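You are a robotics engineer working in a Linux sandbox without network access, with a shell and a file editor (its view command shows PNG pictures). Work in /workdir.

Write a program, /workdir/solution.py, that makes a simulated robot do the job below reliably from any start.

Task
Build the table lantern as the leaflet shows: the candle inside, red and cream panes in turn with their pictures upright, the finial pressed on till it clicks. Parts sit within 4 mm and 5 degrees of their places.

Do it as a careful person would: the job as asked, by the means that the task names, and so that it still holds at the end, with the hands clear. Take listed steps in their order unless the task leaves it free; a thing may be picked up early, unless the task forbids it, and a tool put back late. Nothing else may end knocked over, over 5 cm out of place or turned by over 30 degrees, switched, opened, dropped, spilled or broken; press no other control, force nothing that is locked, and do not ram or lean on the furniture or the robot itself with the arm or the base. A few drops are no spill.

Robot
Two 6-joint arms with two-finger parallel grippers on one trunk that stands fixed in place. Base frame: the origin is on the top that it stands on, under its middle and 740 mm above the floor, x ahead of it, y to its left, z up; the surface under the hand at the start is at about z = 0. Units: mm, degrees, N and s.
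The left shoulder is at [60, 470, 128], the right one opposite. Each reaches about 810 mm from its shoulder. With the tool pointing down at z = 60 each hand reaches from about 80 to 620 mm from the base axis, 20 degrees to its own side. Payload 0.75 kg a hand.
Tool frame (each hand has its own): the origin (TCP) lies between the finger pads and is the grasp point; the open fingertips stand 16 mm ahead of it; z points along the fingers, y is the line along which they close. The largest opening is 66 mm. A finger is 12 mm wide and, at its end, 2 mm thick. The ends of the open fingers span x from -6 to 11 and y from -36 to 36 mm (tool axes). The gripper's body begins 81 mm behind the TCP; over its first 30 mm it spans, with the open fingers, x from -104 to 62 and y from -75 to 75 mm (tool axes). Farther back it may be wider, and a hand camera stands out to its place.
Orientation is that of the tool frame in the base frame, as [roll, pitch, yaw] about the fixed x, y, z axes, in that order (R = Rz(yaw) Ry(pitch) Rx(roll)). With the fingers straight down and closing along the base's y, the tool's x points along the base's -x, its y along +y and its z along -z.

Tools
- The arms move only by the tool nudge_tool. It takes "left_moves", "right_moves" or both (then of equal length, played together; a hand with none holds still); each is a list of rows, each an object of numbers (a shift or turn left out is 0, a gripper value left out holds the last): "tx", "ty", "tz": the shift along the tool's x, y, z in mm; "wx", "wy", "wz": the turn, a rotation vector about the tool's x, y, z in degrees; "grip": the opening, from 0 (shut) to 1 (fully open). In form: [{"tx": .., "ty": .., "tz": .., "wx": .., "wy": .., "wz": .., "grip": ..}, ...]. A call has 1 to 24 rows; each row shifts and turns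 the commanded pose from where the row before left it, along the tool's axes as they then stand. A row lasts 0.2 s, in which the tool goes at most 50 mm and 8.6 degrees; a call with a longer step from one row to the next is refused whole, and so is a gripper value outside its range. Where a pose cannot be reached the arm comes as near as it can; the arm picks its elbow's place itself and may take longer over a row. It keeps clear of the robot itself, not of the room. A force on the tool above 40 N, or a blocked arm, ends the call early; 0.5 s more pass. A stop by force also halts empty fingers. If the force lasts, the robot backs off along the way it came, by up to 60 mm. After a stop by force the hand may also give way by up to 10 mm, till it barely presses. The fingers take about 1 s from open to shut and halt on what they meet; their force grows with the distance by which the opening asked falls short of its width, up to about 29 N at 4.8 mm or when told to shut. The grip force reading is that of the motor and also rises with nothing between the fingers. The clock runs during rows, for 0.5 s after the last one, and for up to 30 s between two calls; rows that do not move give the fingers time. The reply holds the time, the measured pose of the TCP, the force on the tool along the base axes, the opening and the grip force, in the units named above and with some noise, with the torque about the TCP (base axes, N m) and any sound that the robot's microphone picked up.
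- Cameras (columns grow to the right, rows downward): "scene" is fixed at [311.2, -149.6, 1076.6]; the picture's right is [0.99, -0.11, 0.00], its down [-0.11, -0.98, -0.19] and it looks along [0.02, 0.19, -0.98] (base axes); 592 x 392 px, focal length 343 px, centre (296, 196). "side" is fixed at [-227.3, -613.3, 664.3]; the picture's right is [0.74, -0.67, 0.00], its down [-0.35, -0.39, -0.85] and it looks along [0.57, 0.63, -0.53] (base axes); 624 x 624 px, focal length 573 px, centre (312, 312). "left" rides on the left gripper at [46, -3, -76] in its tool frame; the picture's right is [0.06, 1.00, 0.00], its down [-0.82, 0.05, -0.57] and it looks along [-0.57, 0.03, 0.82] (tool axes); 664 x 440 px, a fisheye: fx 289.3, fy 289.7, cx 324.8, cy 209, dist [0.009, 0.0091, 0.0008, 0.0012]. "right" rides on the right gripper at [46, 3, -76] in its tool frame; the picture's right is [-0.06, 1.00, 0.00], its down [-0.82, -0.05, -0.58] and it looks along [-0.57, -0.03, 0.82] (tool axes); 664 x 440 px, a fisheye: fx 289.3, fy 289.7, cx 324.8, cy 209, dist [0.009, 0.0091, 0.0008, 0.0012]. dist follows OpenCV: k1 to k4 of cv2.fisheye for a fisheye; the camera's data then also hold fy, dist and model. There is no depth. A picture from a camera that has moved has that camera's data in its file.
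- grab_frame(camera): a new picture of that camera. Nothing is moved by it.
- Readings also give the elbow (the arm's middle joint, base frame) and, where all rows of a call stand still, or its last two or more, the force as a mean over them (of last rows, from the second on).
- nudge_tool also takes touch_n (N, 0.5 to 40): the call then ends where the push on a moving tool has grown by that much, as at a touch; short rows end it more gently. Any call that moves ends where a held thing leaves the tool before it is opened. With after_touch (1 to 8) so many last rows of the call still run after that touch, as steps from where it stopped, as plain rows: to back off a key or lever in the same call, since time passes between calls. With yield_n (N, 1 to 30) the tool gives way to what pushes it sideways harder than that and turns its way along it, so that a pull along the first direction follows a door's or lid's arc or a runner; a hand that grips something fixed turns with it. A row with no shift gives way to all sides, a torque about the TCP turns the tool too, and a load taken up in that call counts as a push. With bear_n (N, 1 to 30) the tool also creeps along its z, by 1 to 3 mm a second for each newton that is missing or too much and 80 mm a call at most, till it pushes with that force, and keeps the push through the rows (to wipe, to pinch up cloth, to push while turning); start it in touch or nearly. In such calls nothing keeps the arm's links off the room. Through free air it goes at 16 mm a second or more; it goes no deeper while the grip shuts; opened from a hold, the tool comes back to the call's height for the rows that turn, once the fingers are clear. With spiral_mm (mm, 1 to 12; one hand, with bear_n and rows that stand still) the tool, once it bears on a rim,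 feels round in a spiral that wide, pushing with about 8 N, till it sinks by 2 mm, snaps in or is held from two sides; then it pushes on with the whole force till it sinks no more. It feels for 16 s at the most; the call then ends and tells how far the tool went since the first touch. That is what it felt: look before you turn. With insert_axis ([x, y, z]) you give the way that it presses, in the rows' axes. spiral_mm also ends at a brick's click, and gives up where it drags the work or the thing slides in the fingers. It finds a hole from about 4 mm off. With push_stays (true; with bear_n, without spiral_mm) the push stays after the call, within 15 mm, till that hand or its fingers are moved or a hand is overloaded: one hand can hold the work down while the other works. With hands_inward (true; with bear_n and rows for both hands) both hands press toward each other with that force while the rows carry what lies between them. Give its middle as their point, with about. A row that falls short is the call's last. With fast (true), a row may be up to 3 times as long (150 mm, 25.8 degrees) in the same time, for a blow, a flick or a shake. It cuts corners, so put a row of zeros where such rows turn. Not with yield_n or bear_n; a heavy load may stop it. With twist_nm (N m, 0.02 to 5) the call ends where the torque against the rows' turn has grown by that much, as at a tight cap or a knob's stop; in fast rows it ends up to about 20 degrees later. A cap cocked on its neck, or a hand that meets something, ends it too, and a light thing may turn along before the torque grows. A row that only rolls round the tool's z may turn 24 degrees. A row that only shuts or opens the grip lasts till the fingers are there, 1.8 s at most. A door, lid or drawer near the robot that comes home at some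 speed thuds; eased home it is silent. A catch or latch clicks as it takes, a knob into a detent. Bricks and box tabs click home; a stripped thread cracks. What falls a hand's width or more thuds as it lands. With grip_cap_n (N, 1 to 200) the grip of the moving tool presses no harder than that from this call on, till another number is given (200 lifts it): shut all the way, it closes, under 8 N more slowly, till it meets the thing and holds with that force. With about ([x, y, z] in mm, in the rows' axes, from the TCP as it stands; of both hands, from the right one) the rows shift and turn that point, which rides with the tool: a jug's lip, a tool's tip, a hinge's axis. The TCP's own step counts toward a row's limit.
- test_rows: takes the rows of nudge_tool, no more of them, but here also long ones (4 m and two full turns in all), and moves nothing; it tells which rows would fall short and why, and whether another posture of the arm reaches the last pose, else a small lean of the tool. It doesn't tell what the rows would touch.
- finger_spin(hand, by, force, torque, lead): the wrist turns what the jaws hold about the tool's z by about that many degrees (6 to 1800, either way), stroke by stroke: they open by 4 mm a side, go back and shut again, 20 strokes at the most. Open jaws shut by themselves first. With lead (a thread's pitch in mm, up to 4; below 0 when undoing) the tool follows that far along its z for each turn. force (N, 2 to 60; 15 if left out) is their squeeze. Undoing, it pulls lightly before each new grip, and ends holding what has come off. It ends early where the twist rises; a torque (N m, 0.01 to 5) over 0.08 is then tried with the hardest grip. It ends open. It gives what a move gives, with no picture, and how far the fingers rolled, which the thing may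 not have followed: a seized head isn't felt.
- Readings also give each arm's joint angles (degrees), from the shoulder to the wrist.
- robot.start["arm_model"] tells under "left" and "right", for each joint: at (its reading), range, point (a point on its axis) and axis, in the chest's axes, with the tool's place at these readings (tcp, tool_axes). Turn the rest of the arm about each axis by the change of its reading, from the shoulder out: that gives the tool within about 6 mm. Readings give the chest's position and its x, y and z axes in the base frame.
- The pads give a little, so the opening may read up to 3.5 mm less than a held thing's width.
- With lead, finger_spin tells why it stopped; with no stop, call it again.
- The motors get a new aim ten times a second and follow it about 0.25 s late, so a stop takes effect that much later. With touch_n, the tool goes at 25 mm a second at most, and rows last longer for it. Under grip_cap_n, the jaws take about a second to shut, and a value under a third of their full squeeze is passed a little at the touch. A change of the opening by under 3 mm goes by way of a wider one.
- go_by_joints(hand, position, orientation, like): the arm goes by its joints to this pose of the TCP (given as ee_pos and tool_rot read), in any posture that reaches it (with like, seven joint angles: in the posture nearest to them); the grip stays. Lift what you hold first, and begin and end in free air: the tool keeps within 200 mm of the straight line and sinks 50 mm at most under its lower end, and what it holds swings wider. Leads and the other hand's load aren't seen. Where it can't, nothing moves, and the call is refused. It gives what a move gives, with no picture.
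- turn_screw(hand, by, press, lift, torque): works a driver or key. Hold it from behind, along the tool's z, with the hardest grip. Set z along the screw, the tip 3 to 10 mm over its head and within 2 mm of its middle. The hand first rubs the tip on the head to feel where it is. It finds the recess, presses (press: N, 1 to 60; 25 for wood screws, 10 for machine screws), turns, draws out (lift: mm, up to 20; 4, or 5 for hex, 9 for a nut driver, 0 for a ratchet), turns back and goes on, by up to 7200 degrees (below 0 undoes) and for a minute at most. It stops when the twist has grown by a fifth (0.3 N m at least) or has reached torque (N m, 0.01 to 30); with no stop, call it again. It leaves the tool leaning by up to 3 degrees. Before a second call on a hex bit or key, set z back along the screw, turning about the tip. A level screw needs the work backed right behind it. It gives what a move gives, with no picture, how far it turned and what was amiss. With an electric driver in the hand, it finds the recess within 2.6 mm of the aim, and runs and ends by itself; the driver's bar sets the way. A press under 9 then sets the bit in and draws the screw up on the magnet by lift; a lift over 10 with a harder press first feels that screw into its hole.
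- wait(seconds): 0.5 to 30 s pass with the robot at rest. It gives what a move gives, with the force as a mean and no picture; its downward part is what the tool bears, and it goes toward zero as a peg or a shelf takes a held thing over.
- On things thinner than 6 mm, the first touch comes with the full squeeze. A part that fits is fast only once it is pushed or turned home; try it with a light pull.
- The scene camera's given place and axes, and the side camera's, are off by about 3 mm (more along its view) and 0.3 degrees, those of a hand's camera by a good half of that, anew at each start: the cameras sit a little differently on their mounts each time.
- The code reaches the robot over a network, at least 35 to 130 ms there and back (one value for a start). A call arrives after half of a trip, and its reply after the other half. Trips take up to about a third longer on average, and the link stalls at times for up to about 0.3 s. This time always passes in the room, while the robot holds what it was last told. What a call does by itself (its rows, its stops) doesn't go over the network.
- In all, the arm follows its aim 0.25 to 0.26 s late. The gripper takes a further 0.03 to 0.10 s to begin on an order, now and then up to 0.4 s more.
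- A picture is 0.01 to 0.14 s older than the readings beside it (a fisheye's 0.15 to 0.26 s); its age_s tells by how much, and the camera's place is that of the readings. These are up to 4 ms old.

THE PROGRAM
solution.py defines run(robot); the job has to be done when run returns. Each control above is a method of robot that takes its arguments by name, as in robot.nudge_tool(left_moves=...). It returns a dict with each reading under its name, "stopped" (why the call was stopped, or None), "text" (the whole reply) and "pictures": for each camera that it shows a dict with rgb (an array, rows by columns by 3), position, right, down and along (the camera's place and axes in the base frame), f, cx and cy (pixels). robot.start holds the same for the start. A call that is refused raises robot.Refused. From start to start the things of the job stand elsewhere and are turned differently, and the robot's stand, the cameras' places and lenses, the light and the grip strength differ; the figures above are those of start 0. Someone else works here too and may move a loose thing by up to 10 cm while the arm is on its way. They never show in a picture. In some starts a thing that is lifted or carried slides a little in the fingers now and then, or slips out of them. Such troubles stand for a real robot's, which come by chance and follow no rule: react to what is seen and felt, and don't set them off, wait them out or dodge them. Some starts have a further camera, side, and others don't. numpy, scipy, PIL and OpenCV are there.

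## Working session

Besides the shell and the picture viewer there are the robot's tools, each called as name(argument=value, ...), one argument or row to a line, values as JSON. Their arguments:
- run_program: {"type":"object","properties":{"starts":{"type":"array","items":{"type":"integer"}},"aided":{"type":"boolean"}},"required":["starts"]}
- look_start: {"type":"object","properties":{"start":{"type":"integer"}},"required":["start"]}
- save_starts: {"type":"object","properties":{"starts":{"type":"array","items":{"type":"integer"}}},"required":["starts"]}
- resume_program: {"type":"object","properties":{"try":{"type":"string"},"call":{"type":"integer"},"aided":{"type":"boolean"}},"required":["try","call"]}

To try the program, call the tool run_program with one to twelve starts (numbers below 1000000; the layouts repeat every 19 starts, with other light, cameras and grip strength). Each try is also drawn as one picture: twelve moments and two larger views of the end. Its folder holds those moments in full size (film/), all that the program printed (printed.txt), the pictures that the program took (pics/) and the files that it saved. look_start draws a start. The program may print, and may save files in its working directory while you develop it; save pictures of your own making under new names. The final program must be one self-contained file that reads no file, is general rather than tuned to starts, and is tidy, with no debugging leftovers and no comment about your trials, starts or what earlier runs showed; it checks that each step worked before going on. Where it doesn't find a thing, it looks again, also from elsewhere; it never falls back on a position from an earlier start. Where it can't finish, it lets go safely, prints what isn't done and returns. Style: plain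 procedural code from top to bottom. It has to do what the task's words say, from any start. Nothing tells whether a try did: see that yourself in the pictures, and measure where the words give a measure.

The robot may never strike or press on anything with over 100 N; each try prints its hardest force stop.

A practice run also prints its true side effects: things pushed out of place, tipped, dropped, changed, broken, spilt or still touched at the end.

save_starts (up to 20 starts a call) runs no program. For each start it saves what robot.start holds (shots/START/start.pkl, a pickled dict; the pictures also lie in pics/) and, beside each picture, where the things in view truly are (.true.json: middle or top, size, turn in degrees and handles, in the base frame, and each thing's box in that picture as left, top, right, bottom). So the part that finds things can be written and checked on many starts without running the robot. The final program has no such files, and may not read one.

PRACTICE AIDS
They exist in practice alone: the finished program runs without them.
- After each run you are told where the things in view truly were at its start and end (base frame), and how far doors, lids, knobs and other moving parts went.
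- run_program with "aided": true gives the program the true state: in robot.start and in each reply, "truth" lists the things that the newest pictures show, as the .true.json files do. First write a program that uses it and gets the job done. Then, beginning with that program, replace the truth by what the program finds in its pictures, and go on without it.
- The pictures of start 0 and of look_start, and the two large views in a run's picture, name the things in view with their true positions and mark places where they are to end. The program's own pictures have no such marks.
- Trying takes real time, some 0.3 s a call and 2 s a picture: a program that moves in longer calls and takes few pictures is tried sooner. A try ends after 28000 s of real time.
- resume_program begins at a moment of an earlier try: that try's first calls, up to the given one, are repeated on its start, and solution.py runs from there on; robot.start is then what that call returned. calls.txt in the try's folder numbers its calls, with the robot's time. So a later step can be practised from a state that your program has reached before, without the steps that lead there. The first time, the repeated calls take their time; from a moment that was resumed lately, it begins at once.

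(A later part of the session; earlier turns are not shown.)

```bash
cd /workdir; cat src/c_fit.py src/d_parts.py
```

```text
# ---------------------------------------------------------------- fitting outlines to pictures
# An outline is a function of the eye's place in the part's frame. It gives the visible edges as
# rows of nine numbers: a point, the edge's direction there, and a direction towards its darker
# side (zero where either side may be the darker).

def edge_line(a, b, dark=(0, 0, 0), step=2.5, trim=1.5):
    a, b = np.array(a, float), np.array(b, float)
    length = norm(b - a)
    count = max(1, int(round((length - 2 * trim) / step)) + 1)
    at = np.linspace(trim, length - trim, count) if count > 1 else np.array([length / 2])
    along = (b - a) / length
    return np.c_[a + at[:, None] * along, np.tile(np.r_[along, dark], (count, 1))]


def edge_circle(radius, z, count, dark=0.0):
    """dark is 1 where the outside is the darker, -1 where the inside is."""
    out = ring(1, 0, count)
    return np.c_[ring(radius, z, count), ring(1, 0, count, 90), dark * out]


def placed_edges(T, edges):
    R = T[:3, :3].T
    return np.c_[apply(T, edges[:, :3]), edges[:, 3:6] @ R, edges[:, 6:9] @ R]


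def visible_edges(view, outline, T, bodies):
    edges = outline(apply(inv(T), view['T'][:3, 3]))
    return edges[in_sight(view, apply(T, edges[:, :3]), bodies)]


def drawn_edges(view, edges, T):
    """Pixels of the edges, their normals in the picture, and the sign of the step in brightness."""
    edges = placed_edges(T, edges)
    pixels = project(view, edges[:, :3])
    along = project(view, edges[:, :3] + 0.2 * edges[:, 3:6]) - pixels
    normal = np.c_[-along[:, 1], along[:, 0]] / (norm(along, axis=1)[:, None] + 1e-9)
    dark = project(view, edges[:, :3] + 0.2 * edges[:, 6:9]) - pixels
    return pixels, normal, -np.sign((dark * normal).sum(1).round(6))


def edge_profiles(view, pixels, normal, sign, reach):
    """How clear an edge there is at each half pixel along the normals, from 0 to 1."""
    offsets = np.arange(-2 * np.ceil(reach) - 2, 2 * np.ceil(reach) + 3) / 2
    across = np.c_[normal[:, 1], -normal[:, 0]]
    line = pixels[:, None] + offsets[None, :, None] * normal[:, None]
    light = sum(sample(view['light'], line + k * across[:, None]) for k in (-1, 0, 1)) / 3
    step = light[:, 2:] - light[:, :-2]
    size = np.where(sign[:, None] * step.sum(2) < 0, 0.0, norm(step, axis=2))
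    colour = 255 * light ** (1 / GAMMA)
    contrast = norm(colour[:, 2:] - colour[:, :-2], axis=2)
    level = 3.0 + 0.07 * colour[:, 1:-1].mean(2)
    return offsets[1:-1], size, contrast ** 2 / (contrast ** 2 + level ** 2)


def nearest_edges(view, pixels, normal, sign, reach):
    """Offset along the normal and clearness of the best edge within reach of each pixel."""
    offsets, size, clear = edge_profiles(view, pixels, normal, sign, reach)
    peak = (size[:, 1:-1] >= size[:, :-2]) & (size[:, 1:-1] > size[:, 2:])
    worth = peak * clear[:, 1:-1] * np.exp(-0.5 * (offsets[1:-1] / (0.8 * reach)) ** 2)
    k, rows = worth.argmax(1) + 1, np.arange(len(pixels))
    a, b, c = size[rows, k - 1], size[rows, k], size[rows, k + 1]
    fine = np.clip(0.5 * (c - a) / np.maximum(2 * b - a - c, 1e-6), -0.5, 0.5)
    found = worth.max(1) > 0
    return offsets[k] + 0.5 * fine, np.where(found & (clear[rows, k] > 0.25), clear[rows, k], 0.0)


def pixel_rates(view, edges, T, normal):
    """How far each edge moves along its normal for each of six small motions of the part."""
    points = apply(T, edges[:, :3])
    here = project(view, points)
    slope = np.stack([((project(view, points + 0.1 * e) - here) * normal).sum(1) / 0.1 for e in np.eye(3)], 1)
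    return np.c_[slope, np.cross(points - T[:3, 3], slope) * DEG]


def ridge_maps(view):
    """For each of twelve directions, how clear an edge across it each pixel has, plain and signed."""
    if 'ridges' not in view:
        rgb = cv2.GaussianBlur(view['rgb'], (0, 0), 0.5)
        gx, gy = cv2.Sobel(rgb, -1, 1, 0, scale=0.125), cv2.Sobel(rgb, -1, 0, 1, scale=0.125)
        xx, xy, yy = (gx * gx).sum(2), (gx * gy).sum(2), (gy * gy).sum(2)
        level = (4.0 + 0.08 * rgb.mean(2)) ** 2
        plain, rising, falling = [], [], []
        for a in np.arange(12) * 15 * DEG:
            c, s = np.float32(np.cos(a)), np.float32(np.sin(a))
            across = c * c * xx + 2 * c * s * xy + s * s * yy
            clear = np.maximum(across - 2 * (xx + yy - across), 0) / (xx + yy + level)
            up = c * gx.sum(2) + s * gy.sum(2) > 0
            plain.append(clear)
            rising.append(clear * up)
            falling.append(clear * ~up)
        view['ridges'] = np.array([falling, plain, rising], np.float32)
    return view['ridges']


def edge_scores(view, pixels, normal, sign):
    """Mean clearness of edges for many tries at once; pixels is tries by edges by 2."""
    maps = ridge_maps(view)
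    k = np.round(np.arctan2(normal[:, 1], normal[:, 0]) / DEG / 15).astype(int) % 24
    kind = (np.where(k < 12, sign, -sign) + 1).astype(int)
    column = np.clip(pixels[..., 0] + 0.5, 0, maps.shape[3] - 1).astype(int)
    row = np.clip(pixels[..., 1] + 0.5, 0, maps.shape[2] - 1).astype(int)
    return maps[kind, k % 12, row, column].mean(-1)


def rough_poses(view, outline, T, spread, bodies, keep=4, tries=6000):
    """The best few of many poses around T. The columns of spread are motions of one sigma."""
    edges = visible_edges(view, outline, T, bodies)
    if len(edges) < 12:
        return [T]
    edges = edges[np.linspace(0, len(edges) - 1, min(len(edges), 160)).astype(int)]
    pixels, normal, sign = drawn_edges(view, edges, T)
    rate = np.stack([pixel_rates(view, edges, T, np.tile(e, (len(edges), 1))) @ spread for e in np.eye(2)], 1)
    sizes, axes = np.linalg.eigh(np.einsum('nak,nal->kl', rate, rate) / len(edges))
    finer = axes * np.minimum(1, 1.5 / np.sqrt(np.maximum(sizes, 1e-9)))
    random = np.random.default_rng(0)
    z = random.standard_normal((tries, spread.shape[1])) * 1.2
    z[0] = 0
    for width in (2.0, 1.0, 0.5, 0.0):
        score = edge_scores(view, pixels + np.einsum('nak,tk->tna', rate, z), normal, sign)
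        z = z[np.argsort(-(score - 0.004 * (z * z).sum(1)))]
        if width:
            z = np.r_[z[:60], np.repeat(z[:60], 25, 0) + width * random.standard_normal((1500, len(sizes))) @ finer.T]
    best = []
    for candidate in z[:600]:
        if all(norm(rate @ (candidate - other), axis=1).mean() > 2.5 for other in best):
            best.append(candidate)
            if len(best) == keep:
                break
    return [moved(T, spread @ b) for b in best]


def refine(views, outline, T, prior, spread, bodies, reaches=(3.5, 2.5, 1.8, 1.5)):
    """Pulls the outline onto the pictures' edges. Gives the pose, the share of edges met and more."""
    z = np.linalg.lstsq(spread, gap(T, prior), rcond=None)[0]
    result = dict(T=T, share=0.0, count=0, score=0.0, spread=spread)
    for reach in reaches:
        rates, offsets, clear = [], [], []
        for view in views:
            edges = visible_edges(view, outline, T, bodies)
            if len(edges):
                pixels, normal, sign = drawn_edges(view, edges, T)
                offset, clearness = nearest_edges(view, pixels, normal, sign, reach)
                rates.append(pixel_rates(view, edges, T, normal) @ spread)
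                offsets.append(offset)
                clear.append(clearness)
        if sum(map(len, offsets)) < 8:
            return result
        rates, offsets, clear = np.concatenate(rates), np.concatenate(offsets), np.concatenate(clear)
        step = np.zeros(len(z))
        for cut in (1.3 * reach, reach, 0.8 * reach):
            weight = clear * np.maximum(1 - ((offsets - rates @ step) / cut) ** 2, 0) ** 2
            knowledge = (rates.T * weight) @ rates + np.eye(len(z))
            step = np.linalg.solve(knowledge, (rates.T * weight) @ offsets - z)
        z = z + step
        T = moved(prior, spread @ z)
    met = clear * np.exp(-0.5 * ((offsets - rates @ step) / 0.7) ** 2)
    return dict(T=T, share=(met > 0.25).mean(), count=len(met), score=met.mean() - 0.004 * z @ z,
                spread=spread @ np.linalg.cholesky(inv(knowledge)))


def fit(views, outline, T, spread, bodies=(), search=True):
    """The pose near T at which the outline best meets the pictures' edges."""
    starts = [T] + (rough_poses(views[0], outline, T, spread, bodies) if search else [])
    return max((refine(views, outline, start, T, spread, bodies) for start in starts), key=lambda r: r['score'])


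def spread_of(shift, turn, T=None, about=None):
    """Motions of one sigma of the part at T: shifts along the base axes, turns about a point."""
    spread = np.diag(np.r_[np.broadcast_to(shift, 3), np.broadcast_to(turn, 3)].astype(float))
    if about is not None:
        spread[:3, 3:] = np.cross(spread[3:, 3:].T * DEG, T[:3, 3] - about).T
    return spread


# ---------------------------------------------------------------- the parts' shapes

DECK = 26.0
PLINTH_RADIUS, FLANGE_RADIUS, FLANGE_TOP = 82.0, 88.0, 8.0
HOLE_RING, HOLE_RADIUS, WELL_RADIUS = 66.0, 4.9, 20.0
SLOT_RING, SLOT_HALF_LENGTH, SLOT_HALF_WIDTH = 57.13, 25.6, 3.1
FLOOR = 10.5

FINGER = [solid([(9, -0.7, 17.5), (-3, -0.7, 17.5), (9, 3, 17.5), (-3, 3, 17.5),
                 (18, 0.5, -33), (-18, 0.5, -33), (18, 24, -31), (-18, 24, -31)]),
          solid(np.r_[box(-18, 18, 0.5, 24, -34, -31), box(-29, 29, 3, 28, -56, -44), box(-29, 29, 3, 45, -80, -70)])]


def finger_bodies(tool, opening):
    sides = [tool @ np.diag([1, s, 1, 1]) @ pose((0, opening / 2, 0)) for s in (1, -1)]
    return [(piece, side) for side in sides for piece in FINGER]


def cavity_rims():
    """The rims of the slots, the holes and the well, each with a test for being inside it."""
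    rims = []
    a, b = SLOT_HALF_WIDTH, SLOT_HALF_LENGTH
    slot = np.concatenate([edge_line((s * a, -b, 0), (s * a, b, 0), (-s, 0, 0)) for s in (1, -1)]
                          + [edge_line((-a, s * b, 0), (a, s * b, 0), (0, -s, 0), 1.2) for s in (1, -1)])
    for k in range(6):
        rims.append((flat(0, 0, DECK, 30 + 60 * k) @ flat(SLOT_RING, 0), slot,
                     lambda p: np.minimum(a - np.abs(p[:, 0]), b - np.abs(p[:, 1]))))
        rims.append((flat(0, 0, DECK, 60 * k) @ flat(HOLE_RING, 0), edge_circle(HOLE_RADIUS, 0, 14, -1),
                     lambda p: HOLE_RADIUS - norm(p[:, :2], axis=1)))
    rims.append((flat(0, 0, DECK), edge_circle(WELL_RADIUS, 0, 40, -1), lambda p: WELL_RADIUS - norm(p[:, :2], axis=1)))
    return rims


def prism_edges(radius, z, dark=0.0):
    corners = ring(radius, z)
    return np.concatenate([edge_line(corners[k], corners[(k + 1) % 6], dark * ring(1, 0, 6, 30)[k], 3.5, 3) for k in range(6)])


RIMS = cavity_rims()
DECK_EDGES = prism_edges(PLINTH_RADIUS, DECK)
FOOT_EDGES = prism_edges(FLANGE_RADIUS, 0)


def plinth_outline(eye):
    """Rims count where a broad band of dark wall lies next to them."""
    edges = []
    clear = 0.009 * norm(eye - (0, 0, DECK))
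    for T, rim, inside in RIMS:
        seen_from = apply(inv(T), eye)
        wall = np.ones(len(rim), bool)
        for depth in (0.15, clear):
            p = rim[:, :3] + depth * rim[:, 6:9]
            wall &= inside(p + (p - seen_from) * (DECK - FLOOR) / max(seen_from[2], 1.0)) < 0
        edges.append(placed_edges(T, rim[wall]))
    outward = np.cross(DECK_EDGES[:, 3:6], (0, 0, 1))
    slope = ((eye - DECK_EDGES[:, :3]) * outward).sum(1) / max(eye[2] - DECK, 1.0)
    flange = (FLANGE_RADIUS - PLINTH_RADIUS) * 0.866 + slope * (DECK - FLANGE_TOP)
    edges.append(DECK_EDGES[(flange < 0) | (slope * (DECK - FLANGE_TOP) > clear)])
    return np.concatenate(edges)


def turned_outline(profile, creases=(), dark=0.0, step=2.0):
    """The outline of a round part with this profile of (radius, height), from the foot up."""
    profile = np.array([(0, profile[0][1])] + list(profile) + [(0, profile[-1][1])], float)
    runs = np.diff(profile, axis=0)
    normals = np.c_[runs[:, 1], -runs[:, 0]] / norm(runs, axis=1)[:, None]
    bodies = [(solid(np.r_[ring(max(r0 - 0.2, 0.1), z0 + 0.1, 20), ring(max(r1 - 0.2, 0.1), z1 - 0.1, 20)]), np.eye(4))
              for (r0, z0), (r1, z1) in zip(profile, profile[1:]) if z1 - z0 > 0.5]

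    def outline(eye):
        edges = []
        bearing, distance = np.arctan2(eye[1], eye[0]), np.hypot(eye[0], eye[1]) + 1e-6
        for k in range(1, len(runs)):
            (r, z), (nr, nz) = profile[k], normals[k]
            if normals[k - 1, 0] * nz - normals[k - 1, 1] * nr > 0.05 and r > 2:
                circle = edge_circle(r, z, int(max(16, 7 * r / step)))
                out = np.cross(circle[:, 3:6], (0, 0, 1))
                facing = [((eye - circle[:, :3]) * (n[0] * out + (0, 0, n[1]))).sum(1) > 0 for n in normals[k - 1:k + 1]]
                rim = facing[0] != facing[1]
                circle[rim, 6:9] = dark * (normals[k - 1, 0] * out[rim] + (0, 0, normals[k - 1, 1])
                                           + nr * out[rim] + (0, 0, nz))
                edges.append(circle[rim | (facing[0] & facing[1] & (z in creases))])
            cosine = (r * nr + (z - eye[2]) * nz) / (distance * max(nr, 1e-6))
            if abs(cosine) < 1 and norm(runs[k]) > 3:
                for a in bearing + np.arccos(cosine) * np.array([1, -1]):
                    out = np.array([np.cos(a), np.sin(a), 0])
                    edges.append(edge_line(r * out + (0, 0, z), profile[k + 1, 0] * out + (0, 0, profile[k + 1, 1]),
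                                           dark * out, 1.5 * step, 1.0))
        edges = np.concatenate(edges)
        return edges[~hidden(eye, edges[:, :3], bodies)]

    return outline


def box_edges(corners, step):
    """The twelve edges of a box, each with the normals of the two faces that meet there."""
    middle, edges = corners.mean(0), []
    for i, a in enumerate(corners):
        for axis, bit in enumerate((4, 2, 1)):
            if not i & bit:
                faces = np.delete(np.diag(np.sign(a - middle)), axis, 0)
                edges.append((edge_line(a, corners[i | bit], -faces.sum(0), step, 1.0), faces))
    return edges


PANE_HEIGHT, PANE_HALF_WIDTH, PANE_HALF_THICKNESS = 113.0, 25.0, 2.5
PICTURE_HALF_WIDTH, PICTURE_FOOT, PICTURE_TOP = 21.2, 15.8, 108.6
PANE_CORNERS = box(-PANE_HALF_THICKNESS, PANE_HALF_THICKNESS, -PANE_HALF_WIDTH, PANE_HALF_WIDTH, 0, PANE_HEIGHT)
PANE_EDGES = box_edges(PANE_CORNERS, 2.0)


def pane_outline(eye):
    edges = [line for line, faces in PANE_EDGES if ((faces @ (eye - line[0, :3])) > 0).sum() == 1]
    x, y = np.sign(eye[0]) * PANE_HALF_THICKNESS, PICTURE_HALF_WIDTH
    if abs(eye[0]) > 0.08 * norm(eye):
        edges += [edge_line((x, s * y, PICTURE_FOOT), (x, s * y, PICTURE_TOP), (0, s, 0), 3.0) for s in (1, -1)]
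        edges += [edge_line((x, -y, z), (x, y, z), (0, 0, s), 1.5) for z, s in ((PICTURE_FOOT, -1), (PICTURE_TOP, 1))]
    return np.concatenate(edges)


POST_HEIGHT, PEG = 124.0, 12.0
POST_PROFILE = [(2.6, 0), (4.3, 4), (4.3, PEG), (6.5, PEG), (6.5, POST_HEIGHT - PEG), (4.3, POST_HEIGHT - PEG),
                (4.3, POST_HEIGHT - 4), (2.6, POST_HEIGHT)]
CANDLE_PROFILE = [(19, 0), (19, 56), (17.8, 57.5), (1.5, 57.5), (3.9, 64.6), (0.5, 75)]
FINIAL_PROFILE = [(12.8, 0), (12.8, 15), (10.5, 15.1), (5, 20), (8.9, 24.5), (8.9, 28), (0.6, 39)]
KNOB_PROFILE = [(17, 44), (17, 58), (2.6, 58), (2.6, 70), (1.5, 71)]
post_outline = turned_outline(POST_PROFILE, dark=-1.0, step=1.2)
candle_outline = turned_outline(CANDLE_PROFILE)
finial_outline = turned_outline(FINIAL_PROFILE, creases=(15, 28), step=1.2)
knob_outline = turned_outline(KNOB_PROFILE, creases=(58,))

EAVE_RADIUS, EAVE_FOOT, EAVE_TOP, KNOB_TOP, PIN_TOP = 96.0, 14.0, 18.0, 58.0, 71.0
RIB_RADIUS, RIB_COURSE = 1.7, [(96, 19.1), (55.3, 27.0), (24, 41.7)]
RIB_LINES = np.concatenate([edge_line(a, b, step=3.5, trim=4) for foot, head in zip(RIB_COURSE, RIB_COURSE[1:])
                            for a, b in zip(ring(*foot), ring(*head))])
EAVE_EDGES = prism_edges(EAVE_RADIUS, EAVE_FOOT), prism_edges(EAVE_RADIUS, EAVE_TOP)
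ROOF_COVER = [(solid(corners), np.eye(4)) for corners in (
    np.r_[ring(95, 14), ring(95, 17), ring(55, 25)], np.r_[ring(55, 25), ring(24, 39.5)], np.r_[ring(19, 44, 12), ring(19, 60, 12)])]


def roof_outline(eye):
    low, high = EAVE_EDGES
    outside = ((eye - high[:, :3]) * np.cross(high[:, 3:6], (0, 0, 1))).sum(1) > 0
    side = np.cross(RIB_LINES[:, 3:6], eye - RIB_LINES[:, :3])
    side /= norm(side, axis=1)[:, None]
    edges = np.concatenate([high[~outside], low[outside]]
                           + [np.c_[RIB_LINES[:, :3] + s * RIB_RADIUS * side, RIB_LINES[:, 3:6], -s * side] for s in (1, -1)])
    return np.r_[edges[~hidden(eye, edges[:, :3], ROOF_COVER)], knob_outline(eye)]


BAR_TOP, BAR_HALF_LENGTH = 19.0, 132.0
BARS = [(-105.0, 14.5), (0.0, 12.5), (90.0, 12.5)]
BAR_EDGES = [edge for x, half in BARS
             for edge in box_edges(box(x - half, x + half, -BAR_HALF_LENGTH, BAR_HALF_LENGTH, 5, BAR_TOP), 4.0)]
BAR_BODIES = [solid(box(x - half + 0.5, x + half - 0.5, -131, 131, 4, BAR_TOP - 0.3)) for x, half in BARS]


def rack_outline(eye):
    edges = []
    for line, faces in BAR_EDGES:
        if faces[1, 2] > 0:
            side = faces[0] @ (eye - line[0, :3]) / norm(eye - line[:, :3], axis=1) ** 2
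            edges.append(np.c_[line[:, :6], np.outer(side > 0, faces[0])][(side < 0) | (side > 6e-4)])
    return np.concatenate(edges)
```

```bash
cd /workdir; cat src/e_kin.py src/f_arm.py; cat mk.py
```

```text
# ---------------------------------------------------------------- the arms' kinematics

JOINTS = [0, 1, 3, 4, 5, 6]


def make_chain(start, side):
    model = start['arm_model'][side]
    chest = from_axes(start['chest axes'], start['chest position'])
    axes = np.array(model['axis'], float)[JOINTS] @ chest[:3, :3].T
    return dict(axes=axes / norm(axes, axis=1)[:, None], points=apply(chest, np.array(model['point'])[JOINTS]),
                at=np.array(model['at'], float)[JOINTS], range=np.array(model['range'], float)[JOINTS],
                tool=chest @ from_axes(model['tool_axes'], model['tcp']))


def links(chain, q):
    """The tool's pose, and the joints' axes and points, at the joint angles q."""
    T, axes, points = np.eye(4), np.empty((6, 3)), np.empty((6, 3))
    for j in range(6):
        axes[j], points[j] = T[:3, :3] @ chain['axes'][j], T[:3, :3] @ chain['points'][j] + T[:3, 3]
        step = pose(turn=chain['axes'][j] * (q[j] - chain['at'][j]))
        step[:3, 3] = chain['points'][j] - step[:3, :3] @ chain['points'][j]
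        T = T @ step
    return T @ chain['tool'], axes, points


def forward(chain, q):
    return links(chain, q)[0]


def joint_rates(chain, q, point=None):
    """The tool's pose, and the motion of a point on it for a degree of each joint."""
    T, axes, points = links(chain, q)
    point = T[:3, 3] if point is None else point
    return T, np.r_[np.cross(axes, point - points).T * DEG, axes.T]


def solve(chain, T, q):
    """The joint angles near q that put the tool at T, or None."""
    q = np.array(q, float)
    for _ in range(30):
        here, rates = joint_rates(chain, q)
        miss = gap(T, here)
        if np.abs(miss).max() < 2e-3:
            return q
        step = np.linalg.solve(rates.T @ rates + 1e-4 * np.eye(6), rates.T @ miss)
        q += step / max(1, np.abs(step).max() / 20)
    return None


def grip_pose(position, yaw, pitch=0.0):
    """The tool pointing down, its camera behind it as seen along yaw, its tip pitched ahead."""
    return flat(*position, yaw) @ pose(turn=(0, 180 - pitch, 0))


def rows_between(A, B):
    """Rows from pose A to pose B, rounded as the robot rounds them, and the pose at which they end."""
    whole, start, rows = gap(B, A), A, []
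    count = int(max(1, np.ceil(norm(whole[:3]) / 48), np.ceil(norm(whole[3:]) / 8.4)))
    for k in range(count):
        step = motion(inv(A) @ moved(start, whole * (k + 1) / count))
        step = np.r_[step[:3].round(1), step[3:].round(2)]
        rows.append(dict(zip(('tx', 'ty', 'tz', 'wx', 'wy', 'wz'), map(float, step))))
        A = A @ pose(step[:3], step[3:])
    return rows, A


def read_pose(reply, side):
    T = pose(reply[side + '_ee_pos'])
    T[:3, :3] = Rotation.from_euler('xyz', reply[side + '_tool_rot'], degrees=True).as_matrix()
    return T


# ---------------------------------------------------------------- where the hands truly are
# The joints' readings, the arms' feet and the hand cameras' mounts are all a little off. These
# errors are estimated together with the places of the large things, from every picture of them.

SIDES = ('left', 'right')
ERRORS = {'left': slice(0, 18), 'right': slice(18, 36), 'plinth': slice(36, 39), 'rack': slice(39, 42), 'roof': slice(42, 45)}
ARM_DOUBT = [1.0, 0.7, 0.7, 2.2, 2.2, 2.5] + [1.3] * 3 + [0.2] * 3 + [1.5] * 3 + [0.3] * 3


def make_world(robot):
    world = dict(robot=robot, reply=robot.start, x=np.zeros(45), level={'plinth': 0.0, 'rack': 0.0, 'roof': 0.0},
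                 P=np.diag(np.array(ARM_DOUBT * 2 + [100.0] * 9) ** 2))
    for side in SIDES:
        tool = read_pose(robot.start, side)
        world[side] = dict(chain=make_chain(robot.start, side), aim=tool, held=None,
                           camera=inv(tool) @ make_view(robot.start['pictures'][side])['T'],
                           lag=np.array([[-0.2, -1.0, -0.45, -0.6, -0.3, -0.2], [0.2, 0.1, 0.45, 0.6, 0.3, 0.2]]))
    take_reply(world, robot.start)
    return world


def take_reply(world, reply):
    world['reply'] = reply
    for side in SIDES:
        arm, tool = world[side], read_pose(reply, side)
        angles = np.array(reply[side + '_joint angles'], float)[JOINTS]
        exact = solve(arm['chain'], tool, angles)
        arm['q'] = exact if exact is not None and np.abs(exact - angles).max() < 1.5 else angles
        arm['opening'] = reply[side + '_width']


def foot_error(world, side, x):
    foot = pose(world[side]['chain']['points'][0])
    return foot @ pose(x[12:15], x[15:18]) @ inv(foot)


def tool_pose(world, side, q=None, x=None):
    x = (world['x'] if x is None else x)[ERRORS[side]]
    q = world[side]['q'] if q is None else q
    return foot_error(world, side, x) @ forward(world[side]['chain'], q + x[:6])


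def camera_mount(world, side, x=None):
    x = (world['x'] if x is None else x)[ERRORS[side]]
    return world[side]['camera'] @ pose(x[6:9], x[9:12])


def joints_for(world, side, T, near):
    """The joint readings at which the tool truly stands at T, or None."""
    x = world['x'][ERRORS[side]]
    q = solve(world[side]['chain'], inv(foot_error(world, side, x)) @ T, near + x[:6])
    return None if q is None else q - x[:6]


def thing_pose(world, name, x=None):
    a, b, yaw = (world['x'] if x is None else x)[ERRORS[name]]
    return flat(a, b, world['level'][name], yaw)


def set_thing(world, name, T, shift, turn):
    k = ERRORS[name]
    world['x'][k] = T[0, 3], T[1, 3], yaw_of(T)
    world['P'][k, :] = world['P'][:, k] = 0
    world['P'][k, k] = np.diag([shift, shift, turn]) ** 2


def loosen(world, name, shift, turn):
    """Allows for a thing having been nudged."""
    world['P'][ERRORS[name], ERRORS[name]] += np.diag([shift, shift, turn]) ** 2


def error_rates(world, view, point, x, name=None):
    """How a thing at the point seems to move in a hand's picture with each of the errors."""
    side = view['side']
    rates = np.zeros((6, len(x)))
    camera = tool_pose(world, side, view['q'], x) @ camera_mount(world, side, x)
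    foot = pose(world[side]['chain']['points'][0])
    rigid = [np.block([[T[:3, :3], np.cross(T[:3, :3].T * DEG, point - T[:3, 3]).T], [np.zeros((3, 3)), T[:3, :3]]])
             for T in (camera, foot)]
    rates[:, ERRORS[side]] = -np.hstack([joint_rates(world[side]['chain'], view['q'] + x[ERRORS[side]][:6], point)[1]] + rigid)
    if name:
        rates[[0, 1, 5], np.arange(len(x))[ERRORS[name]]] = 1
    return rates


def unexplained(view, T):
    slack = spread_of(0.5, 0.25, T, view['T'][:3, 3])
    return slack @ slack.T + np.diag([0.1] * 3 + [0.1] * 3) ** 2


def doubt(world, view, T, name=None, extra=np.zeros((6, 6))):
    """One-sigma motions by which a thing may seem out of its expected place T in a hand's picture."""
    rates = error_rates(world, view, T[:3, 3], world['x'], name)
    return np.linalg.cholesky(rates @ world['P'] @ rates.T + unexplained(view, T) + extra @ extra.T)


def learn(world, view, name, found):
    """Takes in that a hand's picture showed the named thing as found."""
    side, x = view['side'], world['x']
    in_camera = inv(view['T']) @ found['T']
    noise = 2 * found['spread'] @ found['spread'].T + unexplained(view, found['T'])
    for _ in range(3):
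        seen = tool_pose(world, side, view['q'], x) @ camera_mount(world, side, x) @ in_camera
        rates = error_rates(world, view, seen[:3, 3], x, name)
        gain = world['P'] @ rates.T @ inv(rates @ world['P'] @ rates.T + noise)
        x = world['x'] + gain @ (gap(seen, thing_pose(world, name, x)) + rates @ (x - world['x']))
    P = world['P'] - gain @ rates @ world['P']
    world['x'], world['P'] = x, (P + P.T) / 2
    aim_view(world, view)
    found['T'] = view['T'] @ in_camera


def aim_view(world, view):
    view['tool'] = tool_pose(world, view['side'], view['q'])
    view['T'] = view['tool'] @ camera_mount(world, view['side'])
    view['blocks'] = finger_bodies(view['tool'], view['opening'])


def hand_view(world, side):
    """A picture from a hand's camera once the arm has come to rest."""
    take_reply(world, world['robot'].wait(seconds=0.5))
    view = make_view(world['robot'].grab_frame(camera=side)['pictures'][side])
    view.update(side=side, q=world[side]['q'].copy(), opening=world[side]['opening'])
    aim_view(world, view)
    return view


# ---------------------------------------------------------------- moving
# A joint stays stuck till its aim is some way off, and then trails it by that much. arm['lag'] holds
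# this lag for moving backwards and forwards; it is added to every aim and learned anew from each move.

def send(world, side, aims, still=0, **options):
    """Plays the aims (poses in the terms of the readings). False if the robot stopped early."""
    arm, rows = world[side], []
    for aim in aims:
        more, arm['aim'] = rows_between(arm['aim'], aim)
        rows += more
    rows += [dict(tx=0.0)] * still
    for k in range(0, len(rows), 24):
        reply = world['robot'].nudge_tool(**{side + '_moves': rows[k:k + 24]}, **options)
        take_reply(world, reply)
        if reply['stopped']:
            arm['aim'] = read_pose(reply, side)
            return False
    return True


def set_grip(world, side, opening, still=1, **options):
    rows = [dict(grip=float(np.clip(opening / 66.0, 0, 1)))] + [dict(tx=0.0)] * still
    take_reply(world, world['robot'].nudge_tool(**{side + '_moves': rows}, **options))


def drive(world, side, path, still=0, learning=True):
    """Moves the joints through the readings in path, with their lag made good."""
    arm = world[side]
    path = np.array([arm['q']] + list(path))
    way, turning_point, aims = np.zeros(6), path[0].copy(), []
    for q in path[1:]:
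        change = q - turning_point
        moving = (np.abs(change) > 0.02) | (change * way > 0)
        way = np.where(moving, np.sign(change), way)
        turning_point = np.where(moving, q, turning_point)
        aim = turning_point + arm['lag'].mean(0) + way * (arm['lag'][1] - arm['lag'][0]) / 2
        aims.append(forward(arm['chain'], aim))
    done = send(world, side, aims, still)
    if done and learning:
        for j in np.flatnonzero(way):
            k, seen = int(way[j] > 0), aim[j] - arm['q'][j]
            stuck = way[j] * (arm['q'][j] - path[0, j]) < 0.03 and abs(path[-1, j] - path[0, j]) < 1
            change = np.clip(seen - arm['lag'][k, j], -1, 1)
            arm['lag'][k, j] += change * (1.0 if stuck else 0.6)
        arm['lag'] = arm['lag'].mean(0) + np.outer([-1, 1], np.clip(np.diff(arm['lag'], axis=0)[0] / 2, 0.08, LAG_LIMIT))
    return done


LAG_LIMIT = np.array([0.5, 1.4, 1.0, 1.0, 0.7, 0.5])


def line_path(world, side, poses, stride=30.0, swing=6.0, start=None):
    """Joint readings along straight lines through the poses, or None if one is out of reach."""
    q = world[side]['q'] if start is None else start
    here, path = tool_pose(world, side, q), []
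    for T in poses:
        d = gap(T, here)
        count = int(max(1, np.ceil(norm(d[:3]) / stride), np.ceil(norm(d[3:]) / swing)))
        for k in range(count):
            q = joints_for(world, side, moved(here, d * (k + 1) / count), q)
            if q is None:
                return None
            path.append(q)
        here = T
    return path


import sys,glob
fs=sorted(glob.glob('/workdir/src/[a-y]_*.py'))
src=''.join(open(f).read() for f in fs)
open('/workdir/core.py','w').write(src)
if len(sys.argv)>1: open('/workdir/solution.py','w').write(src+''.join(open(a).read() for a in sys.argv[1:]))
```

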